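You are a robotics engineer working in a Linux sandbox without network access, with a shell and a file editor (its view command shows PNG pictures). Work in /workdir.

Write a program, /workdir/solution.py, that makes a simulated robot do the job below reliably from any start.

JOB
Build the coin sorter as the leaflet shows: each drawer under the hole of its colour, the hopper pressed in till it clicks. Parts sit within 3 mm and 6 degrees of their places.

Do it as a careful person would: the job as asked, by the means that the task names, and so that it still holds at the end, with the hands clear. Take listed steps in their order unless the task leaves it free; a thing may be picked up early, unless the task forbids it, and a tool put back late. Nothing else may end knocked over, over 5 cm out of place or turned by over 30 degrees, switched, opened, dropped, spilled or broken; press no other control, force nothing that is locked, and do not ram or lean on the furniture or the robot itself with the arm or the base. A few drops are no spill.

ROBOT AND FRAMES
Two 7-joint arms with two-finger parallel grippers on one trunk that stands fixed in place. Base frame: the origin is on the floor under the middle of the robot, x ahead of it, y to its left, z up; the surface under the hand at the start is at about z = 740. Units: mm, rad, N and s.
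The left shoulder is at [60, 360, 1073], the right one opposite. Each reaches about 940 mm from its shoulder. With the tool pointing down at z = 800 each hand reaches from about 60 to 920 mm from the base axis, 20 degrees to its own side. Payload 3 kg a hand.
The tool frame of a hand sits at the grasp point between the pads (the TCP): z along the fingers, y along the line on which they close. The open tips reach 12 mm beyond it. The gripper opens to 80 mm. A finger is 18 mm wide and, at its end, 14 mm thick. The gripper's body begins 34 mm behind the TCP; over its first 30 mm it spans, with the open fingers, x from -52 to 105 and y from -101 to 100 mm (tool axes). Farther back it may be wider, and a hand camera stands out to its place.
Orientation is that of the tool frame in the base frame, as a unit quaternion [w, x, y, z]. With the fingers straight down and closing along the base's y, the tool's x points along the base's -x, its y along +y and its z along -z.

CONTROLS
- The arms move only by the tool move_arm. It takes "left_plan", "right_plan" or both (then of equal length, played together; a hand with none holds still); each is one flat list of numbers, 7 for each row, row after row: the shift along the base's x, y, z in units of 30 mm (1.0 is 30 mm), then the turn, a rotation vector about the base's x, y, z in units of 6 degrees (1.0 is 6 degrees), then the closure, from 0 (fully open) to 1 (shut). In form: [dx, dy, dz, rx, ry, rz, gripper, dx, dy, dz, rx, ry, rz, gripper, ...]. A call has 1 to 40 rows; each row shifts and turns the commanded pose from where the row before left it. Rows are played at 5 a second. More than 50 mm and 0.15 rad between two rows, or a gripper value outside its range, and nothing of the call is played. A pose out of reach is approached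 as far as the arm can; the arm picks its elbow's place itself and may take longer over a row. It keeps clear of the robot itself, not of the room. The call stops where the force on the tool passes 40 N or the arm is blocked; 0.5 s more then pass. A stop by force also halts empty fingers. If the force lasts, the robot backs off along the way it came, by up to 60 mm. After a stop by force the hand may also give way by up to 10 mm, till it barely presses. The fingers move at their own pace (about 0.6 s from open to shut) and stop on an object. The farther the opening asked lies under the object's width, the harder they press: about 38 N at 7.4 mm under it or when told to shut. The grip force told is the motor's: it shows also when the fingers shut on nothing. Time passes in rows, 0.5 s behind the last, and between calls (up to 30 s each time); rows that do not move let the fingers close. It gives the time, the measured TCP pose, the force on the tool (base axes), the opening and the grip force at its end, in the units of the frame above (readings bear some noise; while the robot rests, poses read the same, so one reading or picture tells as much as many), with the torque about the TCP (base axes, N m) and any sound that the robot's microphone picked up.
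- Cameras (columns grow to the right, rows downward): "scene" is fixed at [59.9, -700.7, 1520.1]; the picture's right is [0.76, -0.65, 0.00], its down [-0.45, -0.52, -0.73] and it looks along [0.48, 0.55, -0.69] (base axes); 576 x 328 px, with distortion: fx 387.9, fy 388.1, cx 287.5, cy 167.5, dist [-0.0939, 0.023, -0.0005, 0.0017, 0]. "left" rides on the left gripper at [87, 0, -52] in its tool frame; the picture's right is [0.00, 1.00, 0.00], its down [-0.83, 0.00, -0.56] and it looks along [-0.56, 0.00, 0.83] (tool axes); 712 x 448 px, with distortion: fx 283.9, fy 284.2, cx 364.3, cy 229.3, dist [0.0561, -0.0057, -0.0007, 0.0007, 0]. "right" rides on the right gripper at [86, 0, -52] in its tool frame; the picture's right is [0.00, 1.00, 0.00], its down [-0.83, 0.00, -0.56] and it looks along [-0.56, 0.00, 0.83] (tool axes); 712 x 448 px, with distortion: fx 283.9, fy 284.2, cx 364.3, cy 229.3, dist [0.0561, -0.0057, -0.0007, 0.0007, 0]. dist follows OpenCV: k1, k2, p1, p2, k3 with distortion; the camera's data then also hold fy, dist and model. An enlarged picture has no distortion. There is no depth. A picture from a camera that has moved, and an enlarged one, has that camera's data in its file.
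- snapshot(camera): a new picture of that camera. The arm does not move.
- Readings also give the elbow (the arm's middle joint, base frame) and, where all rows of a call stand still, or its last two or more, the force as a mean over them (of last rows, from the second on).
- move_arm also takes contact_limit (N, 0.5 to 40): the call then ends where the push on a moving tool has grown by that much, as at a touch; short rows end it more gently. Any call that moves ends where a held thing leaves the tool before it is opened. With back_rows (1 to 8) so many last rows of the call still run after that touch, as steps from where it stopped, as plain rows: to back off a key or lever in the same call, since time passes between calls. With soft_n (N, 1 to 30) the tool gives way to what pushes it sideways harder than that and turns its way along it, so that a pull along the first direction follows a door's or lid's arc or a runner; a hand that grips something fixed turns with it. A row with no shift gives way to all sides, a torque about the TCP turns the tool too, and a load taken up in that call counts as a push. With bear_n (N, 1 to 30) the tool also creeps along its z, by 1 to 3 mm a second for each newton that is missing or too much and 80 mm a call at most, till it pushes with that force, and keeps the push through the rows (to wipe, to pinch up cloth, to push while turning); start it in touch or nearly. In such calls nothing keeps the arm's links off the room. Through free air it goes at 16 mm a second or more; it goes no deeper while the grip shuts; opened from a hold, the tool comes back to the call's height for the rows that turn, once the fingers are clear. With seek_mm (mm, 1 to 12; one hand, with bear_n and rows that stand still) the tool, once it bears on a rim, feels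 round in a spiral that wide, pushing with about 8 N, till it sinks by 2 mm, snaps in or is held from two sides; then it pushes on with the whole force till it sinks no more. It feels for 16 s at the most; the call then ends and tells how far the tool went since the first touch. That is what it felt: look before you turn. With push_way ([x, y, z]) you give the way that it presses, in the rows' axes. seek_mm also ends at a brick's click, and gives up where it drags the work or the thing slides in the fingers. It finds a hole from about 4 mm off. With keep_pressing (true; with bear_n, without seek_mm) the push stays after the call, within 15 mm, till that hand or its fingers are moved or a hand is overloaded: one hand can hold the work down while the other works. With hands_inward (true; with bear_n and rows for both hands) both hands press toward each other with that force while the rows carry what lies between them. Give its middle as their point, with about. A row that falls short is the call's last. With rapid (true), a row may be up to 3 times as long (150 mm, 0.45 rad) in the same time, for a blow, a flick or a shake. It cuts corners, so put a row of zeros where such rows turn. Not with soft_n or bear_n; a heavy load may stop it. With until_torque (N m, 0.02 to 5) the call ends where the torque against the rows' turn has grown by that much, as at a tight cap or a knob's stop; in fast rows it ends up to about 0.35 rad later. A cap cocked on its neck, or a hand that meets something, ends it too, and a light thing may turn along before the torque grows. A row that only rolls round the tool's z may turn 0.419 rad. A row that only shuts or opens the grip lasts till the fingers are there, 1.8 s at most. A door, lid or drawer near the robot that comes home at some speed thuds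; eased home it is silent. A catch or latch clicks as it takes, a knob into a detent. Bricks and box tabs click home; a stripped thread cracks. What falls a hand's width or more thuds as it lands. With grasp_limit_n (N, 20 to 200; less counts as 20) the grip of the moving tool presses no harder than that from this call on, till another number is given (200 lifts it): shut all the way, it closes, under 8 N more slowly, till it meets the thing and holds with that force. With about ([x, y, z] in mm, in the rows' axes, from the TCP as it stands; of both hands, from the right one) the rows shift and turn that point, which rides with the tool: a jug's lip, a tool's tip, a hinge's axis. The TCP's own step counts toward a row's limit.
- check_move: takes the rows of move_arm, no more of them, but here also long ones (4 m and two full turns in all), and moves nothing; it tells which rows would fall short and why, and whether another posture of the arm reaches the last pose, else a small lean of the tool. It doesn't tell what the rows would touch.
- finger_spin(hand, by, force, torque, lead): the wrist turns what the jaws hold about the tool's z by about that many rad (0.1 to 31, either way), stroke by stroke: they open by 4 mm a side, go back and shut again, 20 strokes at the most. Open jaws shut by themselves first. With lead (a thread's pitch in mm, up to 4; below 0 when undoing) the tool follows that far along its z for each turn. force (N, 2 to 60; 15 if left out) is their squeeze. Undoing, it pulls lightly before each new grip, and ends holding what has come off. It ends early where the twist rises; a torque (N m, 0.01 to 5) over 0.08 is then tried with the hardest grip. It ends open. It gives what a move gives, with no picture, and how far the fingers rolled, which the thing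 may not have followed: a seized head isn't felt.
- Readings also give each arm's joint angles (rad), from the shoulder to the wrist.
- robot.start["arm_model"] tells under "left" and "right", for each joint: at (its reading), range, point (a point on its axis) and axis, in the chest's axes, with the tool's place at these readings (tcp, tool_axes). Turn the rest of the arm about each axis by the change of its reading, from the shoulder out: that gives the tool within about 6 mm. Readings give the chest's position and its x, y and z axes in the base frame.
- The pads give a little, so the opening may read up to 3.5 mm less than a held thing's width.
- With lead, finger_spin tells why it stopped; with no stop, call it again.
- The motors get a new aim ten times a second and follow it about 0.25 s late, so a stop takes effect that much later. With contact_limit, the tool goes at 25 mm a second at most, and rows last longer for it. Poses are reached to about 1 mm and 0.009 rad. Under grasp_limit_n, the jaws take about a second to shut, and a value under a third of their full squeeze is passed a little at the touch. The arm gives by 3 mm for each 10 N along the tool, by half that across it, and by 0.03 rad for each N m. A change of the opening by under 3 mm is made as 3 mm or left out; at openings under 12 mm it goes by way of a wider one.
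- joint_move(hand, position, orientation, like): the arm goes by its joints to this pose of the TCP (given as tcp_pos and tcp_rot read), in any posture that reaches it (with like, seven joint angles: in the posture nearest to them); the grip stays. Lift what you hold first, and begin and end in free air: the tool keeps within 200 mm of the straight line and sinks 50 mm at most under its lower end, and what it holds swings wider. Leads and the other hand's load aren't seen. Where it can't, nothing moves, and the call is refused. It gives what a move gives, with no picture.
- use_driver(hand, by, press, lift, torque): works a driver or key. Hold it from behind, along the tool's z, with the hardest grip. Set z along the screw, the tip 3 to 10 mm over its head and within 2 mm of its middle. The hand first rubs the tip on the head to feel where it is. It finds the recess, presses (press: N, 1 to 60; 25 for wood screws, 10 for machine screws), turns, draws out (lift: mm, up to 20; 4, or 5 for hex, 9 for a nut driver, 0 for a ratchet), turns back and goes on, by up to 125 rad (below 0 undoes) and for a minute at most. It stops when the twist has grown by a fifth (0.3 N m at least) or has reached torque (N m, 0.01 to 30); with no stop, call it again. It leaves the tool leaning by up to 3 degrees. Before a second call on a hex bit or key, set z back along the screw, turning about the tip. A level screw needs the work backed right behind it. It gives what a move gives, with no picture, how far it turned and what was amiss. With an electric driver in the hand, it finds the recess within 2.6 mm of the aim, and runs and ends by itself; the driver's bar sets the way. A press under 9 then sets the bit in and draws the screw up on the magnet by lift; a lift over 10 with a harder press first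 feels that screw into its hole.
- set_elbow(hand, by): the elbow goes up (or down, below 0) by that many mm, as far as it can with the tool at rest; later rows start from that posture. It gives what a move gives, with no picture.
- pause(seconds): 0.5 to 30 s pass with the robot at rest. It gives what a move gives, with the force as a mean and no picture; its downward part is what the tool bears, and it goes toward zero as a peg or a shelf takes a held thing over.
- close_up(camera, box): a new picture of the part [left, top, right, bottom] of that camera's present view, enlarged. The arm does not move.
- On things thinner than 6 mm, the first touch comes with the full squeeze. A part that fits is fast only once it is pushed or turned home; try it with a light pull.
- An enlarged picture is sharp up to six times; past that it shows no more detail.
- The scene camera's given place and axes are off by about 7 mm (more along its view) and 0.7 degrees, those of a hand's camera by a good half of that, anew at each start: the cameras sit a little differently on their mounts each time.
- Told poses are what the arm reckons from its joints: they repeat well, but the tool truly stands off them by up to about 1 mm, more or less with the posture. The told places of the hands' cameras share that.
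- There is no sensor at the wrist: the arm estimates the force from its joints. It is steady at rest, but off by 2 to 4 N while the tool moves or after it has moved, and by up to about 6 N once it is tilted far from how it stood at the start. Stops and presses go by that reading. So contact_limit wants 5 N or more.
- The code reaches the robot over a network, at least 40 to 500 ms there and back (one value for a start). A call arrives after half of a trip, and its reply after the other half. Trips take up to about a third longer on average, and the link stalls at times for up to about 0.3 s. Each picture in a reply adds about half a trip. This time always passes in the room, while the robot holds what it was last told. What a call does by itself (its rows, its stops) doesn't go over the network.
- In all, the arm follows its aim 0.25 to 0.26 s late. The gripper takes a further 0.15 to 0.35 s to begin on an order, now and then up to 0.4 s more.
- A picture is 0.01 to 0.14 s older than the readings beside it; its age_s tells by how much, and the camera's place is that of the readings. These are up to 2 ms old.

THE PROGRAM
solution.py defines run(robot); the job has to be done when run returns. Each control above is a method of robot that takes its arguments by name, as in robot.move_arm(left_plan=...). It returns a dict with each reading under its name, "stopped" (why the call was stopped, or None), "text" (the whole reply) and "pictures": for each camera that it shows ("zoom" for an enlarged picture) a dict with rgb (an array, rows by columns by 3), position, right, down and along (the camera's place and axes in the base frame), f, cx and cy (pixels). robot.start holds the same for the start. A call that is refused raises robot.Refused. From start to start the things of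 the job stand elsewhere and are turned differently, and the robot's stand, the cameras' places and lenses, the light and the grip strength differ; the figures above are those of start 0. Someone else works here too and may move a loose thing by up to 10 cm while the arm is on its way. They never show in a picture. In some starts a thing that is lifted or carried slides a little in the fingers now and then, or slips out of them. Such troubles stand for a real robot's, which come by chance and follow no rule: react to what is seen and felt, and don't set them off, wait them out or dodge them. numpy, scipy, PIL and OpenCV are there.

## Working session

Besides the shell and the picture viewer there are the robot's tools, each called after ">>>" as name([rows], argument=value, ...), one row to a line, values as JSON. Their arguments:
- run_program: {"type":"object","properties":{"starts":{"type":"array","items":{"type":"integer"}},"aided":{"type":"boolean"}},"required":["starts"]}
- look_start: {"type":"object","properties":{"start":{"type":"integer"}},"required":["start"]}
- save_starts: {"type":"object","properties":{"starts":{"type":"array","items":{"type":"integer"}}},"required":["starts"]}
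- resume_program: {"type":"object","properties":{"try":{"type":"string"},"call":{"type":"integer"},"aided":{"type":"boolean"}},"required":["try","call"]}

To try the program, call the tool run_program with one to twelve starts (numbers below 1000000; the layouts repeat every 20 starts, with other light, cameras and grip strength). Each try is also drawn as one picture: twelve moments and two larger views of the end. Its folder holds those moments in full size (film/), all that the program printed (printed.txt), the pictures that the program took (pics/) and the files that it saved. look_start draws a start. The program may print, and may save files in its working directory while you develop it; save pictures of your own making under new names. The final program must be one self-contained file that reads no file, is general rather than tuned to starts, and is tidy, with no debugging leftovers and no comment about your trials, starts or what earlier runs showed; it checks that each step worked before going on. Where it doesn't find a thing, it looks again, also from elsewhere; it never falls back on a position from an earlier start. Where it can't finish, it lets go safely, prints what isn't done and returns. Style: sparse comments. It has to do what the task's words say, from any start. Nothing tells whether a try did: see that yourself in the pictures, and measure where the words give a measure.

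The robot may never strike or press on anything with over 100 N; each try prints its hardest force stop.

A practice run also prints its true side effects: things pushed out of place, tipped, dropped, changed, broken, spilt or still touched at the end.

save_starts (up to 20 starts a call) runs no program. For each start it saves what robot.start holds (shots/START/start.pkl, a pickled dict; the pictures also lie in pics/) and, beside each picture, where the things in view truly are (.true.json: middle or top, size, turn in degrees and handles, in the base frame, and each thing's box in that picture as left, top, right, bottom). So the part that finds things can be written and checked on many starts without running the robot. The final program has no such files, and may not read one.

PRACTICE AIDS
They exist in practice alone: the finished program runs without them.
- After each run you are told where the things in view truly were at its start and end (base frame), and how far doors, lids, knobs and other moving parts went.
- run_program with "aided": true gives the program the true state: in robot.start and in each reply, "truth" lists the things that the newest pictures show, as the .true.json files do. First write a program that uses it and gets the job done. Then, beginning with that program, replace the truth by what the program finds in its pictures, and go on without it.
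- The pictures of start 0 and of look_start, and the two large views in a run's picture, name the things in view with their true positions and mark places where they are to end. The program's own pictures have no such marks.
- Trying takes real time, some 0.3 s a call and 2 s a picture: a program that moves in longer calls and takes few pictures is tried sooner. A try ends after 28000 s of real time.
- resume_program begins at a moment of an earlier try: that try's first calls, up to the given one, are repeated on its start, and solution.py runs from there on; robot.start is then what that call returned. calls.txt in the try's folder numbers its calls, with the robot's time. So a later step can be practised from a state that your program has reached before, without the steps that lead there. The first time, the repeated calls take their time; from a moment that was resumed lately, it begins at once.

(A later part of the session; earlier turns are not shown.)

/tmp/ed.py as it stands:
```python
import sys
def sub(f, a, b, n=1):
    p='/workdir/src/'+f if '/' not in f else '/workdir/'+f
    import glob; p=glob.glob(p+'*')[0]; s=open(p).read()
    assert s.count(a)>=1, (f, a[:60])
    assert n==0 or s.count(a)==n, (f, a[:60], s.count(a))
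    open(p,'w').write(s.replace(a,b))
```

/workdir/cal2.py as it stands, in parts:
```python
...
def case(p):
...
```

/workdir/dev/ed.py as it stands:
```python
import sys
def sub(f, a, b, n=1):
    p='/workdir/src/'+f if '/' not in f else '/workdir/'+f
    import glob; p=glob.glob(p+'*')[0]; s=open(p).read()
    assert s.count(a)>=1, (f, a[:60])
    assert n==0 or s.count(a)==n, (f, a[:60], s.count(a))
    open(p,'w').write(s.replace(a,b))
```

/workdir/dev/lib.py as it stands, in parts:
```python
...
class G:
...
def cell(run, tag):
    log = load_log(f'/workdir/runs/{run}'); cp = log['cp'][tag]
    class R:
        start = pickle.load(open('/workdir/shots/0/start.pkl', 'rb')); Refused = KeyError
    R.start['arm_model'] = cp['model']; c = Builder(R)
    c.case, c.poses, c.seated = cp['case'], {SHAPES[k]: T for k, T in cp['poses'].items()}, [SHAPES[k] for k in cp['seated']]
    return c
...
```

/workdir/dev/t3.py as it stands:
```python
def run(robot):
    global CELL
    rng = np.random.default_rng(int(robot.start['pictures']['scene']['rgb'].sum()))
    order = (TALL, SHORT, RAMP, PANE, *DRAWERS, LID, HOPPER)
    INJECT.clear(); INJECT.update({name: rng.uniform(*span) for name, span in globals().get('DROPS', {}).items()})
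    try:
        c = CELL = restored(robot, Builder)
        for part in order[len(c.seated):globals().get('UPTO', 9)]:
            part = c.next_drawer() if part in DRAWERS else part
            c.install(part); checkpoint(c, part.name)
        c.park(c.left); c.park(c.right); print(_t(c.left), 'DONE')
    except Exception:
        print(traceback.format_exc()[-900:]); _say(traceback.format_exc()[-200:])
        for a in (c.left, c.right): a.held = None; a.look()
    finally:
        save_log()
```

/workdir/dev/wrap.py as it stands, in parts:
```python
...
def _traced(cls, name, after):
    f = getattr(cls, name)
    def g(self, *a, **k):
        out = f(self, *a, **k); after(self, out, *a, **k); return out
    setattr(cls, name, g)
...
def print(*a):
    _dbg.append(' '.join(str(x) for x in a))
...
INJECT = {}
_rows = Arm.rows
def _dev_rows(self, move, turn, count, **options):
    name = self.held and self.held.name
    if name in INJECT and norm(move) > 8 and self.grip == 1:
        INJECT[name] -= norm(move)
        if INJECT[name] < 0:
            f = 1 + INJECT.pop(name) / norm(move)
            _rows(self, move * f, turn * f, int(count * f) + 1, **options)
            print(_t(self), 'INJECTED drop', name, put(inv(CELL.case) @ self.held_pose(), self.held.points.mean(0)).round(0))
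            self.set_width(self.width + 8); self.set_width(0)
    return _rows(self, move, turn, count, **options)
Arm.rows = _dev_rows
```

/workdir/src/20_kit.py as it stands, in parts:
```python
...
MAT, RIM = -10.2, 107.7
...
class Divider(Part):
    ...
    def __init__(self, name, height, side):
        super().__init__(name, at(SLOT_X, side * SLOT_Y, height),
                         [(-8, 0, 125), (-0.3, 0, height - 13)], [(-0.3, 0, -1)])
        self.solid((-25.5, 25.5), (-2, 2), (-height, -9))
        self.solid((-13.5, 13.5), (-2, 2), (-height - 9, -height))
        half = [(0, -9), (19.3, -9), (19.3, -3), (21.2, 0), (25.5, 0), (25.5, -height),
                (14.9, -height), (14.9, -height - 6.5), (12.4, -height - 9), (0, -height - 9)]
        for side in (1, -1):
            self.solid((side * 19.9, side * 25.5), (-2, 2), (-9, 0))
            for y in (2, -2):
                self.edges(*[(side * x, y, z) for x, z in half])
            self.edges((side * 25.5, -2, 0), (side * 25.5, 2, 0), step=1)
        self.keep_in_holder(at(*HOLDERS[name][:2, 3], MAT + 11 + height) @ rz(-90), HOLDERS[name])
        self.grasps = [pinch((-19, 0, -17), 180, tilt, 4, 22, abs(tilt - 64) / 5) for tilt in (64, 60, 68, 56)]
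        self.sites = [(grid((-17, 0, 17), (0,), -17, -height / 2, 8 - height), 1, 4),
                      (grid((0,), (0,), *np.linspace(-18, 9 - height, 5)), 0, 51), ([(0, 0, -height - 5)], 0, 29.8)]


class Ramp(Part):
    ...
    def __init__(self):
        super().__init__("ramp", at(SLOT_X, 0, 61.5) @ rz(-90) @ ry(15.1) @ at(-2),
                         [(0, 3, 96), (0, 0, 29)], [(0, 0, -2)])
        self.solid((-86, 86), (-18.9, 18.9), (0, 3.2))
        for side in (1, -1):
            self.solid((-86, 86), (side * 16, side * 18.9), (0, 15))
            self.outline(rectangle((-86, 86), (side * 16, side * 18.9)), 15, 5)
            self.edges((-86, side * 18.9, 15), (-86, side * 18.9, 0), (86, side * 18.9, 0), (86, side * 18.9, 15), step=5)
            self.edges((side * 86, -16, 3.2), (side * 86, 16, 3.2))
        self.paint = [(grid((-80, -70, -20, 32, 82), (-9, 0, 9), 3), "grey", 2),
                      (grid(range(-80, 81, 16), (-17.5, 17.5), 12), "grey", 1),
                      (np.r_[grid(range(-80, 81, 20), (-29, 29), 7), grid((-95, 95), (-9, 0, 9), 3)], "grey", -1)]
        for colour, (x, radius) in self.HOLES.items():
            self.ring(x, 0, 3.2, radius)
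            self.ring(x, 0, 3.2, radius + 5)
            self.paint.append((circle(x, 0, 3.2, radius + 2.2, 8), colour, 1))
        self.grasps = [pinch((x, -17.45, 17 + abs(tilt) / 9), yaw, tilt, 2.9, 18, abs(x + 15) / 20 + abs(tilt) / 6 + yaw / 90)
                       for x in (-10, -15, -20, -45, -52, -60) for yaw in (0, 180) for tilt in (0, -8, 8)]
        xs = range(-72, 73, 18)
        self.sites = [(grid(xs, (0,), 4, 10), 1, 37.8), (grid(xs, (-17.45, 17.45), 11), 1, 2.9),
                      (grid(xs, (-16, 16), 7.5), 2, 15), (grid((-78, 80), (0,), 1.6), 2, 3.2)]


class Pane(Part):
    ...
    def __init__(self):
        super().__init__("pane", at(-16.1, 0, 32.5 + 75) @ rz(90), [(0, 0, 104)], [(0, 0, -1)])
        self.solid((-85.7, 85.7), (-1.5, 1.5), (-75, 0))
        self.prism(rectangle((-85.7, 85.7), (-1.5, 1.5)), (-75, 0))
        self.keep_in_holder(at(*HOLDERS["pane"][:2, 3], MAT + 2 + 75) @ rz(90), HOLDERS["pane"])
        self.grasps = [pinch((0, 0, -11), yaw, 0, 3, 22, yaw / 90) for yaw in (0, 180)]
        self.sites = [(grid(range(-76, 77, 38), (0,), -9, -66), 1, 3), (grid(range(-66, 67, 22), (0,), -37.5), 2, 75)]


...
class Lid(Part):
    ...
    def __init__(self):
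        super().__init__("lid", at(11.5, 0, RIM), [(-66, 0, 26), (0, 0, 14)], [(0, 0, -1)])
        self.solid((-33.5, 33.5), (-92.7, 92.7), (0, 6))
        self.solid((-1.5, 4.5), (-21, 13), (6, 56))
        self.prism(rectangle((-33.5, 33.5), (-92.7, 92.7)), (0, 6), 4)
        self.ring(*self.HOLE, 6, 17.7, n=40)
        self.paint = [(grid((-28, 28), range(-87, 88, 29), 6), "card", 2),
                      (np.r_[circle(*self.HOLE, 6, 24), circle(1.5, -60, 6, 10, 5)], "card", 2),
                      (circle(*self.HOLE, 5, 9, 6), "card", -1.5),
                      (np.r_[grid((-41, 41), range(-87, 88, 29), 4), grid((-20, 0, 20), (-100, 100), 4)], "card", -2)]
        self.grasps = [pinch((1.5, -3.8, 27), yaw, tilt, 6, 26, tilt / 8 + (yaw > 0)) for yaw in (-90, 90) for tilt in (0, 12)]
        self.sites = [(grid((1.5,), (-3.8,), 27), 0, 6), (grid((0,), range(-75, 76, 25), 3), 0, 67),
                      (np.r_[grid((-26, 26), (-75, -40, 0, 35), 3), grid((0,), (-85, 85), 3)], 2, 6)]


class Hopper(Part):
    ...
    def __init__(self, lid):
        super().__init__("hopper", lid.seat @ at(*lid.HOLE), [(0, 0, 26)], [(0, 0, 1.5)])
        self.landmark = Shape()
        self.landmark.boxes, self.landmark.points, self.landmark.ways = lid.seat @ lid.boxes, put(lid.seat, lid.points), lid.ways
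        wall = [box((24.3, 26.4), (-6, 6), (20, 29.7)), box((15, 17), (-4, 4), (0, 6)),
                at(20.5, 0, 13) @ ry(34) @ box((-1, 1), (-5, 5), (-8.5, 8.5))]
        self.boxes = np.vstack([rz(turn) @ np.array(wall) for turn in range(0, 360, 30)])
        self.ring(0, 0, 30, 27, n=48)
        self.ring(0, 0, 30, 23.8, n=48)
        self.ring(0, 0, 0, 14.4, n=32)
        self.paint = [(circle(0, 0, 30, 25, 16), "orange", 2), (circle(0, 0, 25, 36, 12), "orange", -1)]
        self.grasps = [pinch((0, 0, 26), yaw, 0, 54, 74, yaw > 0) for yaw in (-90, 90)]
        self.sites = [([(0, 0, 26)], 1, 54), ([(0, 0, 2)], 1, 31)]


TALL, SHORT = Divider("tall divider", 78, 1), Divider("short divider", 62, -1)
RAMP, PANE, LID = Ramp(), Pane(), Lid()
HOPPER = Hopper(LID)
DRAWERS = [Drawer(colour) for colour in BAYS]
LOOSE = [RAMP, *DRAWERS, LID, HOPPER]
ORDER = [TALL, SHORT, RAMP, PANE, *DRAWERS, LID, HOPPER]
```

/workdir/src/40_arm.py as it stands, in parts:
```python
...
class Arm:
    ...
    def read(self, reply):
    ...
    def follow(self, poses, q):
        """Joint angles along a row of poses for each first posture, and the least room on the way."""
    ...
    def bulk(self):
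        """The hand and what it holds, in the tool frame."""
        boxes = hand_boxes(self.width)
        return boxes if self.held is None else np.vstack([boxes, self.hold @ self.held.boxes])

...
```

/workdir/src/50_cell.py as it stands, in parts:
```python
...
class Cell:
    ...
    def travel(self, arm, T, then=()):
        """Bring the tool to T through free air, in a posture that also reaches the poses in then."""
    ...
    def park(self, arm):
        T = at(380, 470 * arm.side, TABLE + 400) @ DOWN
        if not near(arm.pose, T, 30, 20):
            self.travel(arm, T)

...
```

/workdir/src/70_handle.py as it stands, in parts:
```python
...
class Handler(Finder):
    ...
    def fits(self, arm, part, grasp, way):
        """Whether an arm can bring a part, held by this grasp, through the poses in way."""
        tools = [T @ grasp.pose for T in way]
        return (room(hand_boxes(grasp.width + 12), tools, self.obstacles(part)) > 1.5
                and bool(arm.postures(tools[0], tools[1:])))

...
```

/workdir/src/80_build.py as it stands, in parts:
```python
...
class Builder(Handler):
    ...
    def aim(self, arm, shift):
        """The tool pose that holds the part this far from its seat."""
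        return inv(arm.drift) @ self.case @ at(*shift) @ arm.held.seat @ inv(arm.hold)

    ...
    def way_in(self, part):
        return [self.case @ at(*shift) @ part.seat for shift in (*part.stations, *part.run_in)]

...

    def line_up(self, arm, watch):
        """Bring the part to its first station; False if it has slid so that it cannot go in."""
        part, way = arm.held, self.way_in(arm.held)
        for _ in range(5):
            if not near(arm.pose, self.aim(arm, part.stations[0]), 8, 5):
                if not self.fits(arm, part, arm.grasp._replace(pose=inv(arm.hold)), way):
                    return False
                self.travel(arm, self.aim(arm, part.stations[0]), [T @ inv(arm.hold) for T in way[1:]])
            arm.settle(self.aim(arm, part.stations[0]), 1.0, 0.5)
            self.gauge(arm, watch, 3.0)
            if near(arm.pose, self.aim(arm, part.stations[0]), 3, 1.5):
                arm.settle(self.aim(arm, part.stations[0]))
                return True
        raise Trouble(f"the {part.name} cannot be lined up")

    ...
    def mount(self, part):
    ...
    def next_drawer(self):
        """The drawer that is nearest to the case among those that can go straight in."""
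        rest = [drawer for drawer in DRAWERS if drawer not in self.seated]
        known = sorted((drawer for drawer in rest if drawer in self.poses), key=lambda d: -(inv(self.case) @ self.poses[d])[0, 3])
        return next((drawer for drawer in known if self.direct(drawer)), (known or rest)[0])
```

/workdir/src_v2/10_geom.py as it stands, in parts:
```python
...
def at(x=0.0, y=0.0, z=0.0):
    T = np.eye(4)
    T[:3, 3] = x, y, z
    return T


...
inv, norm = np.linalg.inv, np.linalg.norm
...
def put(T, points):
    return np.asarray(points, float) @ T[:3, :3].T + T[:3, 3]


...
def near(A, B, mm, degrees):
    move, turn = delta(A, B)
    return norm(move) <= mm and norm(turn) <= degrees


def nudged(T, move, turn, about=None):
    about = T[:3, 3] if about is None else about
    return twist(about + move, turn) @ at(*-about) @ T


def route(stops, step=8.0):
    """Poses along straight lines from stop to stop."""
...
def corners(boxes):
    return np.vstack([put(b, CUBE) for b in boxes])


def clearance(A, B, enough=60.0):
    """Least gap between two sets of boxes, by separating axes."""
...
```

View /workdir/m.png

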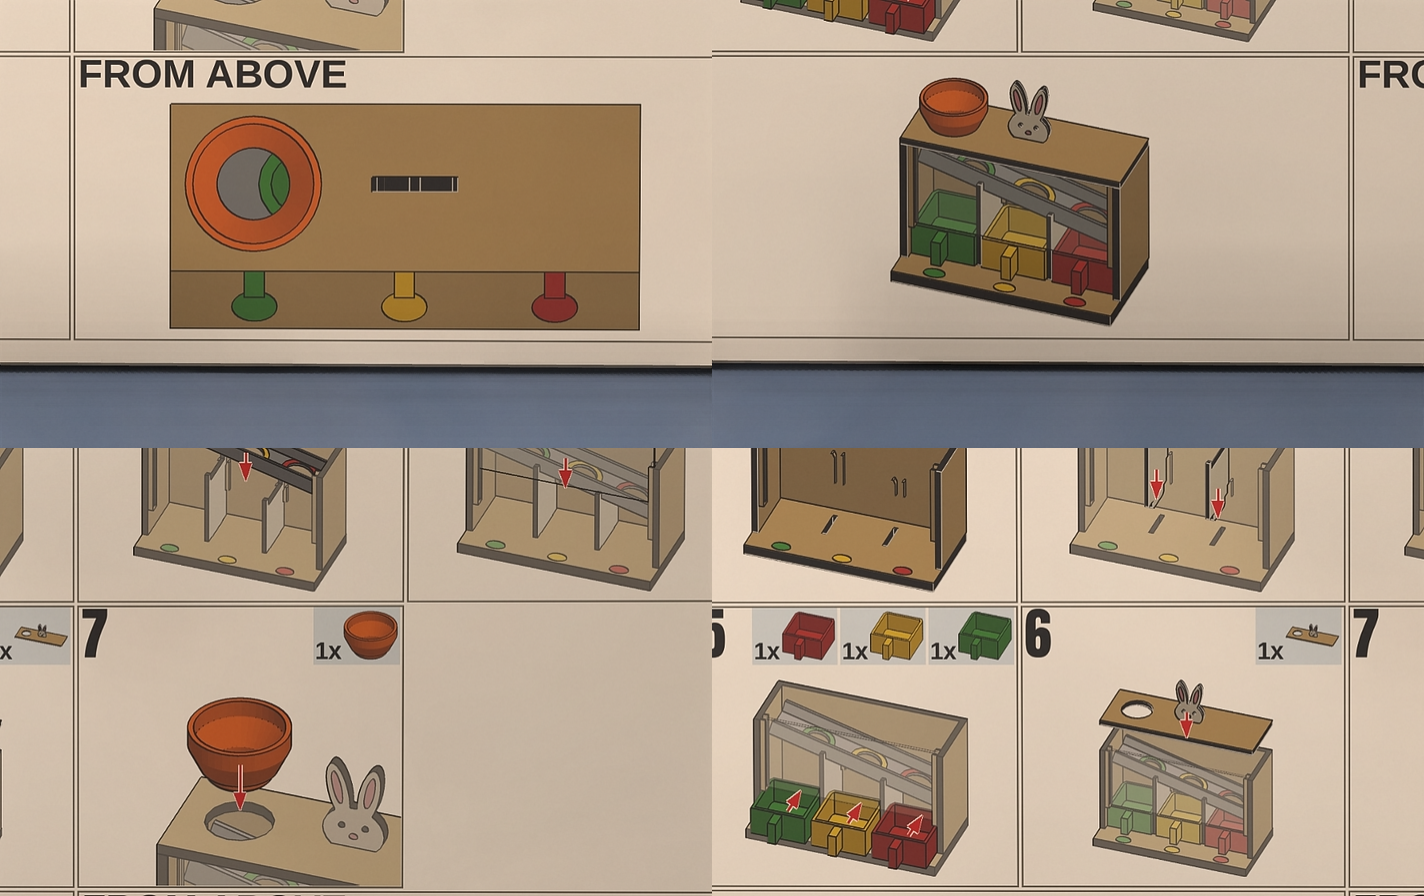

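```bash
cd /workdir && cat > /tmp/a.py <<'E'
exec(open('/workdir/dev/ed.py').read())
sub('20','[(-8, 0, 125), (-0.3, 0, height - 13)]','[(-66, 0, height - 13), (-0.3, 0, height - 13)]')
sub('20','[(0, 3, 96), (0, 0, 29)]','[(-74, 3, 80), (0, 3, 78), (0, 0, 29)]')
sub('20','[(0, 0, 104)]','[(-40, 0, 86), (0, 0, 84)]')
sub('20','[(-66, 0, 26), (0, 0, 14)]','[(-86, 0, 16), (0, 0, 14)]')
sub('20','[(0, 0, 26)], [(0, 0, 1.5)]','[(-80, 0, 18), (0, 0, 16)], [(0, 0, 1.5)]')
sub('20','ORDER = [TALL, SHORT,','ORDER = [SHORT, TALL,')
sub('80','''    def line_up(self, arm, watch):
        """Bring the part to its first station; False if it has slid so that it cannot go in."""
        part, way = arm.held, self.way_in(arm.held)
        for _ in range(5):
            if not near(arm.pose, self.aim(arm, part.stations[0]), 8, 5):
                if not self.fits(arm, part, arm.grasp._replace(pose=inv(arm.hold)), way):
                    return False
''','''    def carry(self, arm):
        """Bring the held part to the front of the case, low over the mat, where a fall does least harm."""
        part, obstacles = arm.held, self.obstacles()
        tools = [T @ inv(arm.hold) for T in self.way_in(part)]
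        here, there = (put(inv(self.case), corners(T @ arm.hold @ part.boxes)) for T in (arm.pose, tools[0]))
        forward, lowered = there[:, 0].mean() - here[:, 0].mean(), min(0, MAT + 45 - there[:, 2].min())
        stops = [(at(*self.case[:3, 0] * forward) @ arm.pose, ())] * (forward < -40) + [(at(z=lowered) @ tools[0], tools)]
        for stop, then in stops if norm((here - there).mean(0)[:2]) > 100 else ():
            for T in (at(z=rise) @ stop for rise in (0, 20, 40, 70)):
                if clearance(T @ arm.bulk(), obstacles) > 15:
                    with suppress(Trouble):
                        self.travel(arm, T, then)
                    break

    def line_up(self, arm, watch):
        """Bring the part to its first station; False if it has slid so that it cannot go in."""
        part, way = arm.held, self.way_in(arm.held)
        for _ in range(5):
            if not near(arm.pose, self.aim(arm, part.stations[0]), 8, 5):
                if not self.fits(arm, part, arm.grasp._replace(pose=inv(arm.hold)), way):
                    return False
                self.carry(arm)
''')
sub('dev/t3.py','order = (TALL, SHORT, RAMP, PANE, *DRAWERS, LID, HOPPER)','order = ORDER')
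sub('dev/wrap.py','''_rows = Arm.rows
def _dev_rows(self, move, turn, count, **options):
    name = self.held and self.held.name
''','''_rows = Arm.rows
PATH = {}
def _note(self):
    if self.held and 'CELL' in globals(): PATH.setdefault(self.held.name, []).append(put(inv(CELL.case) @ self.pose @ self.hold, corners(self.held.boxes)))
_traced(Arm, 'read', lambda s, out, r: _note(s))
def show_path(name):
    P = [np.r_[p.mean(0)[:2], p[:, 2].min()].round(0).astype(int) for p in PATH.pop(name, [])]; Q = P[:1]
    for p in P:
        if norm(p - Q[-1]) > 12: Q.append(p)
    print('path', name, ' '.join('%d,%d,%d' % tuple(p) for p in Q))
_traced(Builder, 'install', lambda s, out, part: show_path(part.name))
def _dev_rows(self, move, turn, count, **options):
    name = self.held and self.held.name
''')
sub('dev/t3.py','INJECT.clear();','PATH.clear(); INJECT.clear();')
E
python3 /tmp/a.py; sed -i "s/'gauge|recheck/'^path|gauge|recheck/" ev; ./mk dev/t3.py
```

```text
(no output)
```

>>> run_program(starts=[112,117])

```text
start 112: the program ran to its end; ended at 96 s after 68 calls; force stops 0; side effects: sorter short is still touched; picture: runs/033_start112/film.png
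truly, at the start (base frame, mm): tall divider middle [593.0, 66.0, 792.0], turned -90.0 degrees; short divider middle [508.0, 66.0, 784.0], turned -90.0 degrees; coin ramp middle [398.0, 193.0, 762.0], turned -141.0 degrees; front pane middle [613.0, -361.0, 786.0], turned -90.0 degrees; yellow coin drawer middle [423.0, -14.0, 761.0], turned -167.0 degrees; red coin drawer middle [411.0, -104.0, 761.0], turned -78.0 degrees; green coin drawer middle [438.0, -192.0, 761.0], turned -11.0 degrees; sorter lid middle [504.0, -361.0, 782.0], turned -90.0 degrees; coin hopper middle [404.0, -352.0, 762.0], turned -92.0 degrees; sorter case middle [547.0, -99.0, 806.0], turned -90.0 degrees; sorter leaflet middle [805.0, -207.0, 873.0], turned -92.0 degrees; sorter kit board middle [488.0, -99.0, 753.0], turned -90.0 degrees
truly, at the end (base frame, mm): tall divider middle [593.0, 66.0, 792.0], turned -90.0 degrees; short divider middle [508.0, 66.0, 834.0], turned -90.0 degrees; coin ramp middle [398.0, 193.0, 762.0], turned -141.0 degrees; front pane middle [613.0, -361.0, 786.0], turned -90.0 degrees; yellow coin drawer middle [423.0, -13.0, 761.0], turned -167.0 degrees; red coin drawer middle [411.0, -104.0, 761.0], turned -78.0 degrees; green coin drawer middle [438.0, -192.0, 761.0], turned -11.0 degrees; sorter lid middle [504.0, -361.0, 782.0], turned -90.0 degrees; coin hopper middle [404.0, -352.0, 762.0], turned -92.0 degrees; sorter case middle [547.0, -99.0, 806.0], turned -90.0 degrees; sorter kit board middle [488.0, -99.0, 753.0], turned -90.0 degrees; sorter leaflet middle [805.0, -207.0, 873.0], turned -92.0 degrees
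orward < -40) + [(at(z=lowered) @ tools[0], tools)]
            ~~~~~~~~~~~~~~~~~~~~~~~~~~~~~~~~~~~~~~~~~~~~~~~~~~~^~~~~~~~~~~~~~~~~
TypeError: can't multiply sequence by non-int of type 'numpy.bool'

start 117: the program ran to its end; ended at 93 s after 66 calls; force stops 0; side effects: sorter short is still touched; picture: runs/033_start117/film.png
truly, at the start (base frame, mm): tall divider middle [793.0, 66.0, 792.0], turned -90.0 degrees; short divider middle [708.0, 66.0, 784.0], turned -90.0 degrees; coin ramp middle [602.0, 177.0, 754.0], turned 2.0 degrees; front pane middle [813.0, -361.0, 786.0], turned -90.0 degrees; yellow coin drawer middle [627.0, 20.0, 761.0], turned 171.0 degrees; red coin drawer middle [584.0, -99.0, 761.0], turned -90.0 degrees; green coin drawer middle [527.0, -300.0, 760.0], turned 92.0 degrees; sorter lid middle [704.0, -361.0, 782.0], turned -90.0 degrees; coin hopper middle [617.0, -375.0, 762.0], turned -159.0 degrees; sorter kit board middle [688.0, -99.0, 753.0], turned -90.0 degrees; sorter case middle [747.0, -99.0, 806.0], turned -90.0 degrees
truly, at the end (base frame, mm): tall divider middle [793.0, 66.0, 792.0], turned -90.0 degrees; short divider middle [708.0, 66.0, 835.0], turned -90.0 degrees; coin ramp middle [602.0, 177.0, 754.0], turned 2.0 degrees; front pane middle [813.0, -361.0, 786.0], turned -90.0 degrees; yellow coin drawer middle [627.0, 20.0, 761.0], turned 171.0 degrees; red coin drawer middle [584.0, -99.0, 761.0], turned -90.0 degrees; green coin drawer middle [527.0, -300.0, 760.0], turned 92.0 degrees; sorter lid middle [703.0, -361.0, 782.0], turned -90.0 degrees; coin hopper middle [617.0, -375.0, 762.0], turned -159.0 degrees; sorter case middle [747.0, -99.0, 806.0], turned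 -90.0 degrees; sorter kit board middle [688.0, -99.0, 753.0], turned -90.0 degrees; sorter leaflet middle [1025.0, -90.0, 873.0], turned -102.0 degrees
orward < -40) + [(at(z=lowered) @ tools[0], tools)]
            ~~~~~~~~~~~~~~~~~~~~~~~~~~~~~~~~~~~~~~~~~~~~~~~~~~~^~~~~~~~~~~~~~~~~
TypeError: can't multiply sequence by non-int of type 'numpy.bool'
```

```bash
cd /workdir && cat > /tmp/a.py <<'E'
exec(open('/workdir/dev/ed.py').read())
sub('80','''        stops = [(at(*self.case[:3, 0] * forward) @ arm.pose, ())] * (forward < -40) + [(at(z=lowered) @ tools[0], tools)]
        for stop, then in stops if norm((here - there).mean(0)[:2]) > 100 else ():
''','''        if norm((here - there).mean(0)[:2]) < 100:
            return
        stops = [(at(*self.case[:3, 0] * forward) @ arm.pose, ())] if forward < -40 else []
        for stop, then in [*stops, (at(z=lowered) @ tools[0], tools)]:
''')
E
python3 /tmp/a.py; cat >> dev/lib.py <<'E'
def mock(c):
    """Kinematics only: moves just happen."""
    c.trail = []
    def note(arm):
        if arm.held:
            p = put(inv(c.case) @ arm.pose @ arm.hold, corners(arm.held.boxes)); c.trail.append('%d,%d,%d' % (*p.mean(0)[:2], p[:, 2].min()))
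    def rows(arm, move, turn, count, **o):
        T = nudged(arm.pose, move, turn); q, room = arm.follow(route([arm.pose, T], 20), arm.joints[None])
        if np.min(room) < 0: c.trail.append('SHORT')
        arm.pose, arm.joints = T, q[-1][0]; note(arm); return True
    def jump(arm, T, q): arm.pose, arm.joints = T, q; c.trail.append('~'); note(arm); return True
    def set_width(arm, w): arm.width = w if w else getattr(arm, 'next', 0)
    for a in (c.left, c.right):
        a.rows, a.jump, a.set_width = rows.__get__(a), jump.__get__(a), set_width.__get__(a)
        a.rest = lambda *x: None; a.look = lambda *x, **k: G(dict(rgb=0)); a.frame = lambda p: None
    def recheck(arm, part, r): return True
    def grip(arm, part, pick):
        arm.next = pick.grasp.width - 0.7; return Handler.grip(c, arm, part, pick)
    c.recheck, c.grip, c.gauge, c.gauge_hold, c.locate, c.inspect = recheck, grip, lambda *a: None, lambda *a: None, lambda p: None, lambda *a: True
    c.press = lambda arm: True
    return c
E
cat > dev/plan.py <<'E'
exec(open('/workdir/dev/lib.py').read())
for run in sys.argv[1:]:
    c=mock(cell(run,'prepared')); print(run, c.case[:2,3].round(0))
    for a in (c.left,c.right): c.park(a)
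    for part in ORDER:
        part=c.next_drawer() if part in DRAWERS else part; c.trail.clear()
        try: c.mount(part); c.seated.append(part)
        except Trouble as e: print('TROUBLE',e); break
        t=[x for i,x in enumerate(c.trail) if not i or x!=c.trail[i-1]]
        print('  ',part.name,' '.join(t[2:] if t and t[0]=='~' else t))
E
time python3 dev/plan.py 031_start69 031_start27
```

```text
031_start69 [547. -50.]
   short divider -38,164,14 -38,164,41 ~ -38,164,71 ~ -53,-29,244 -53,-29,34 -53,-29,40 12,-29,40 12,-29,-10
   tall divider 46,164,41 -53,164,41 -53,164,111 ~ -53,29,164 -53,29,34 -53,29,56 12,29,56 12,29,-9
   ramp -99,295,38 -89,264,39 -89,264,14 -89,264,-10 -89,264,12 -89,264,39 -89,264,109 -61,3,164 -61,3,34 -61,3,119 12,3,117 12,0,68 12,0,37
   pane 65,-262,14 65,-262,41 ~ -56,-262,71 -56,-262,41 -56,0,64 -56,0,34 -56,0,118 -16,0,116 -16,0,31
   yellow drawer -130,22,37 -130,22,167 ~ -143,240,39 -143,240,14 -143,240,-10 ~ -132,125,10 -132,125,38 -60,0,152 -60,0,22 -57,0,0 -34,0,0 4,0,0
   red drawer -143,240,12 -143,240,39 -60,-59,151 -60,-59,21 -57,-59,0 -34,-59,0 4,-59,0
   green drawer -177,-90,10 -177,-90,37 -167,-263,39 -167,-263,14 -167,-263,-10 -167,-263,12 -167,-263,39 -60,59,152 -60,59,22 -57,59,0 -34,59,0 4,59,0
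   lid -26,-240,30 -26,-240,100 -128,14,139 ~ -77,-13,186 -77,-13,216 ~ -73,-1,153 -73,-1,123 12,-1,121 12,-1,106
   hopper -156,-196,9 -156,-196,37 ~ -66,59,335 -66,59,125 12,59,123 12,59,109
031_start27 [ 747. -149.]
   short divider -38,164,14 -38,164,41 -38,164,71 ~ -53,-29,244 -53,-29,34 -53,-29,40 12,-29,40 12,-29,-9
   tall divider 46,164,41 -53,164,41 ~ -53,29,244 -53,29,34 -53,29,56 12,29,56 12,29,-9
   ramp -161,242,38 -61,3,64 -61,3,34 -61,3,119 12,3,117 12,0,68 12,0,37
   pane 65,-262,41 ~ -56,-261,41 -56,0,64 -56,0,34 -56,0,118 -16,0,116 -16,0,31
   red drawer -160,0,38 -160,0,68 ~ -60,-59,151 -60,-59,21 -57,-59,0 -34,-59,0 4,-59,0
   yellow drawer -106,85,39 -106,85,169 ~ -119,240,109 -119,240,39 -119,240,14 -119,240,-10 ~ -119,240,12 -119,240,39 -60,0,152 -60,0,21 -57,0,0 -34,0,0 4,0,0
   green drawer -182,-82,38 -182,-82,68 ~ -60,59,152 -60,59,22 -57,59,0 -34,59,0 4,59,0
   lid -159,-293,38 -73,-2,74 -73,-2,123 12,-2,121 12,-2,106
   hopper -193,-198,11 -193,-198,39 -66,59,155 -66,59,125 12,59,123 12,59,109
real	0m18.690s
user	0m18.791s
sys	0m0.064s
```

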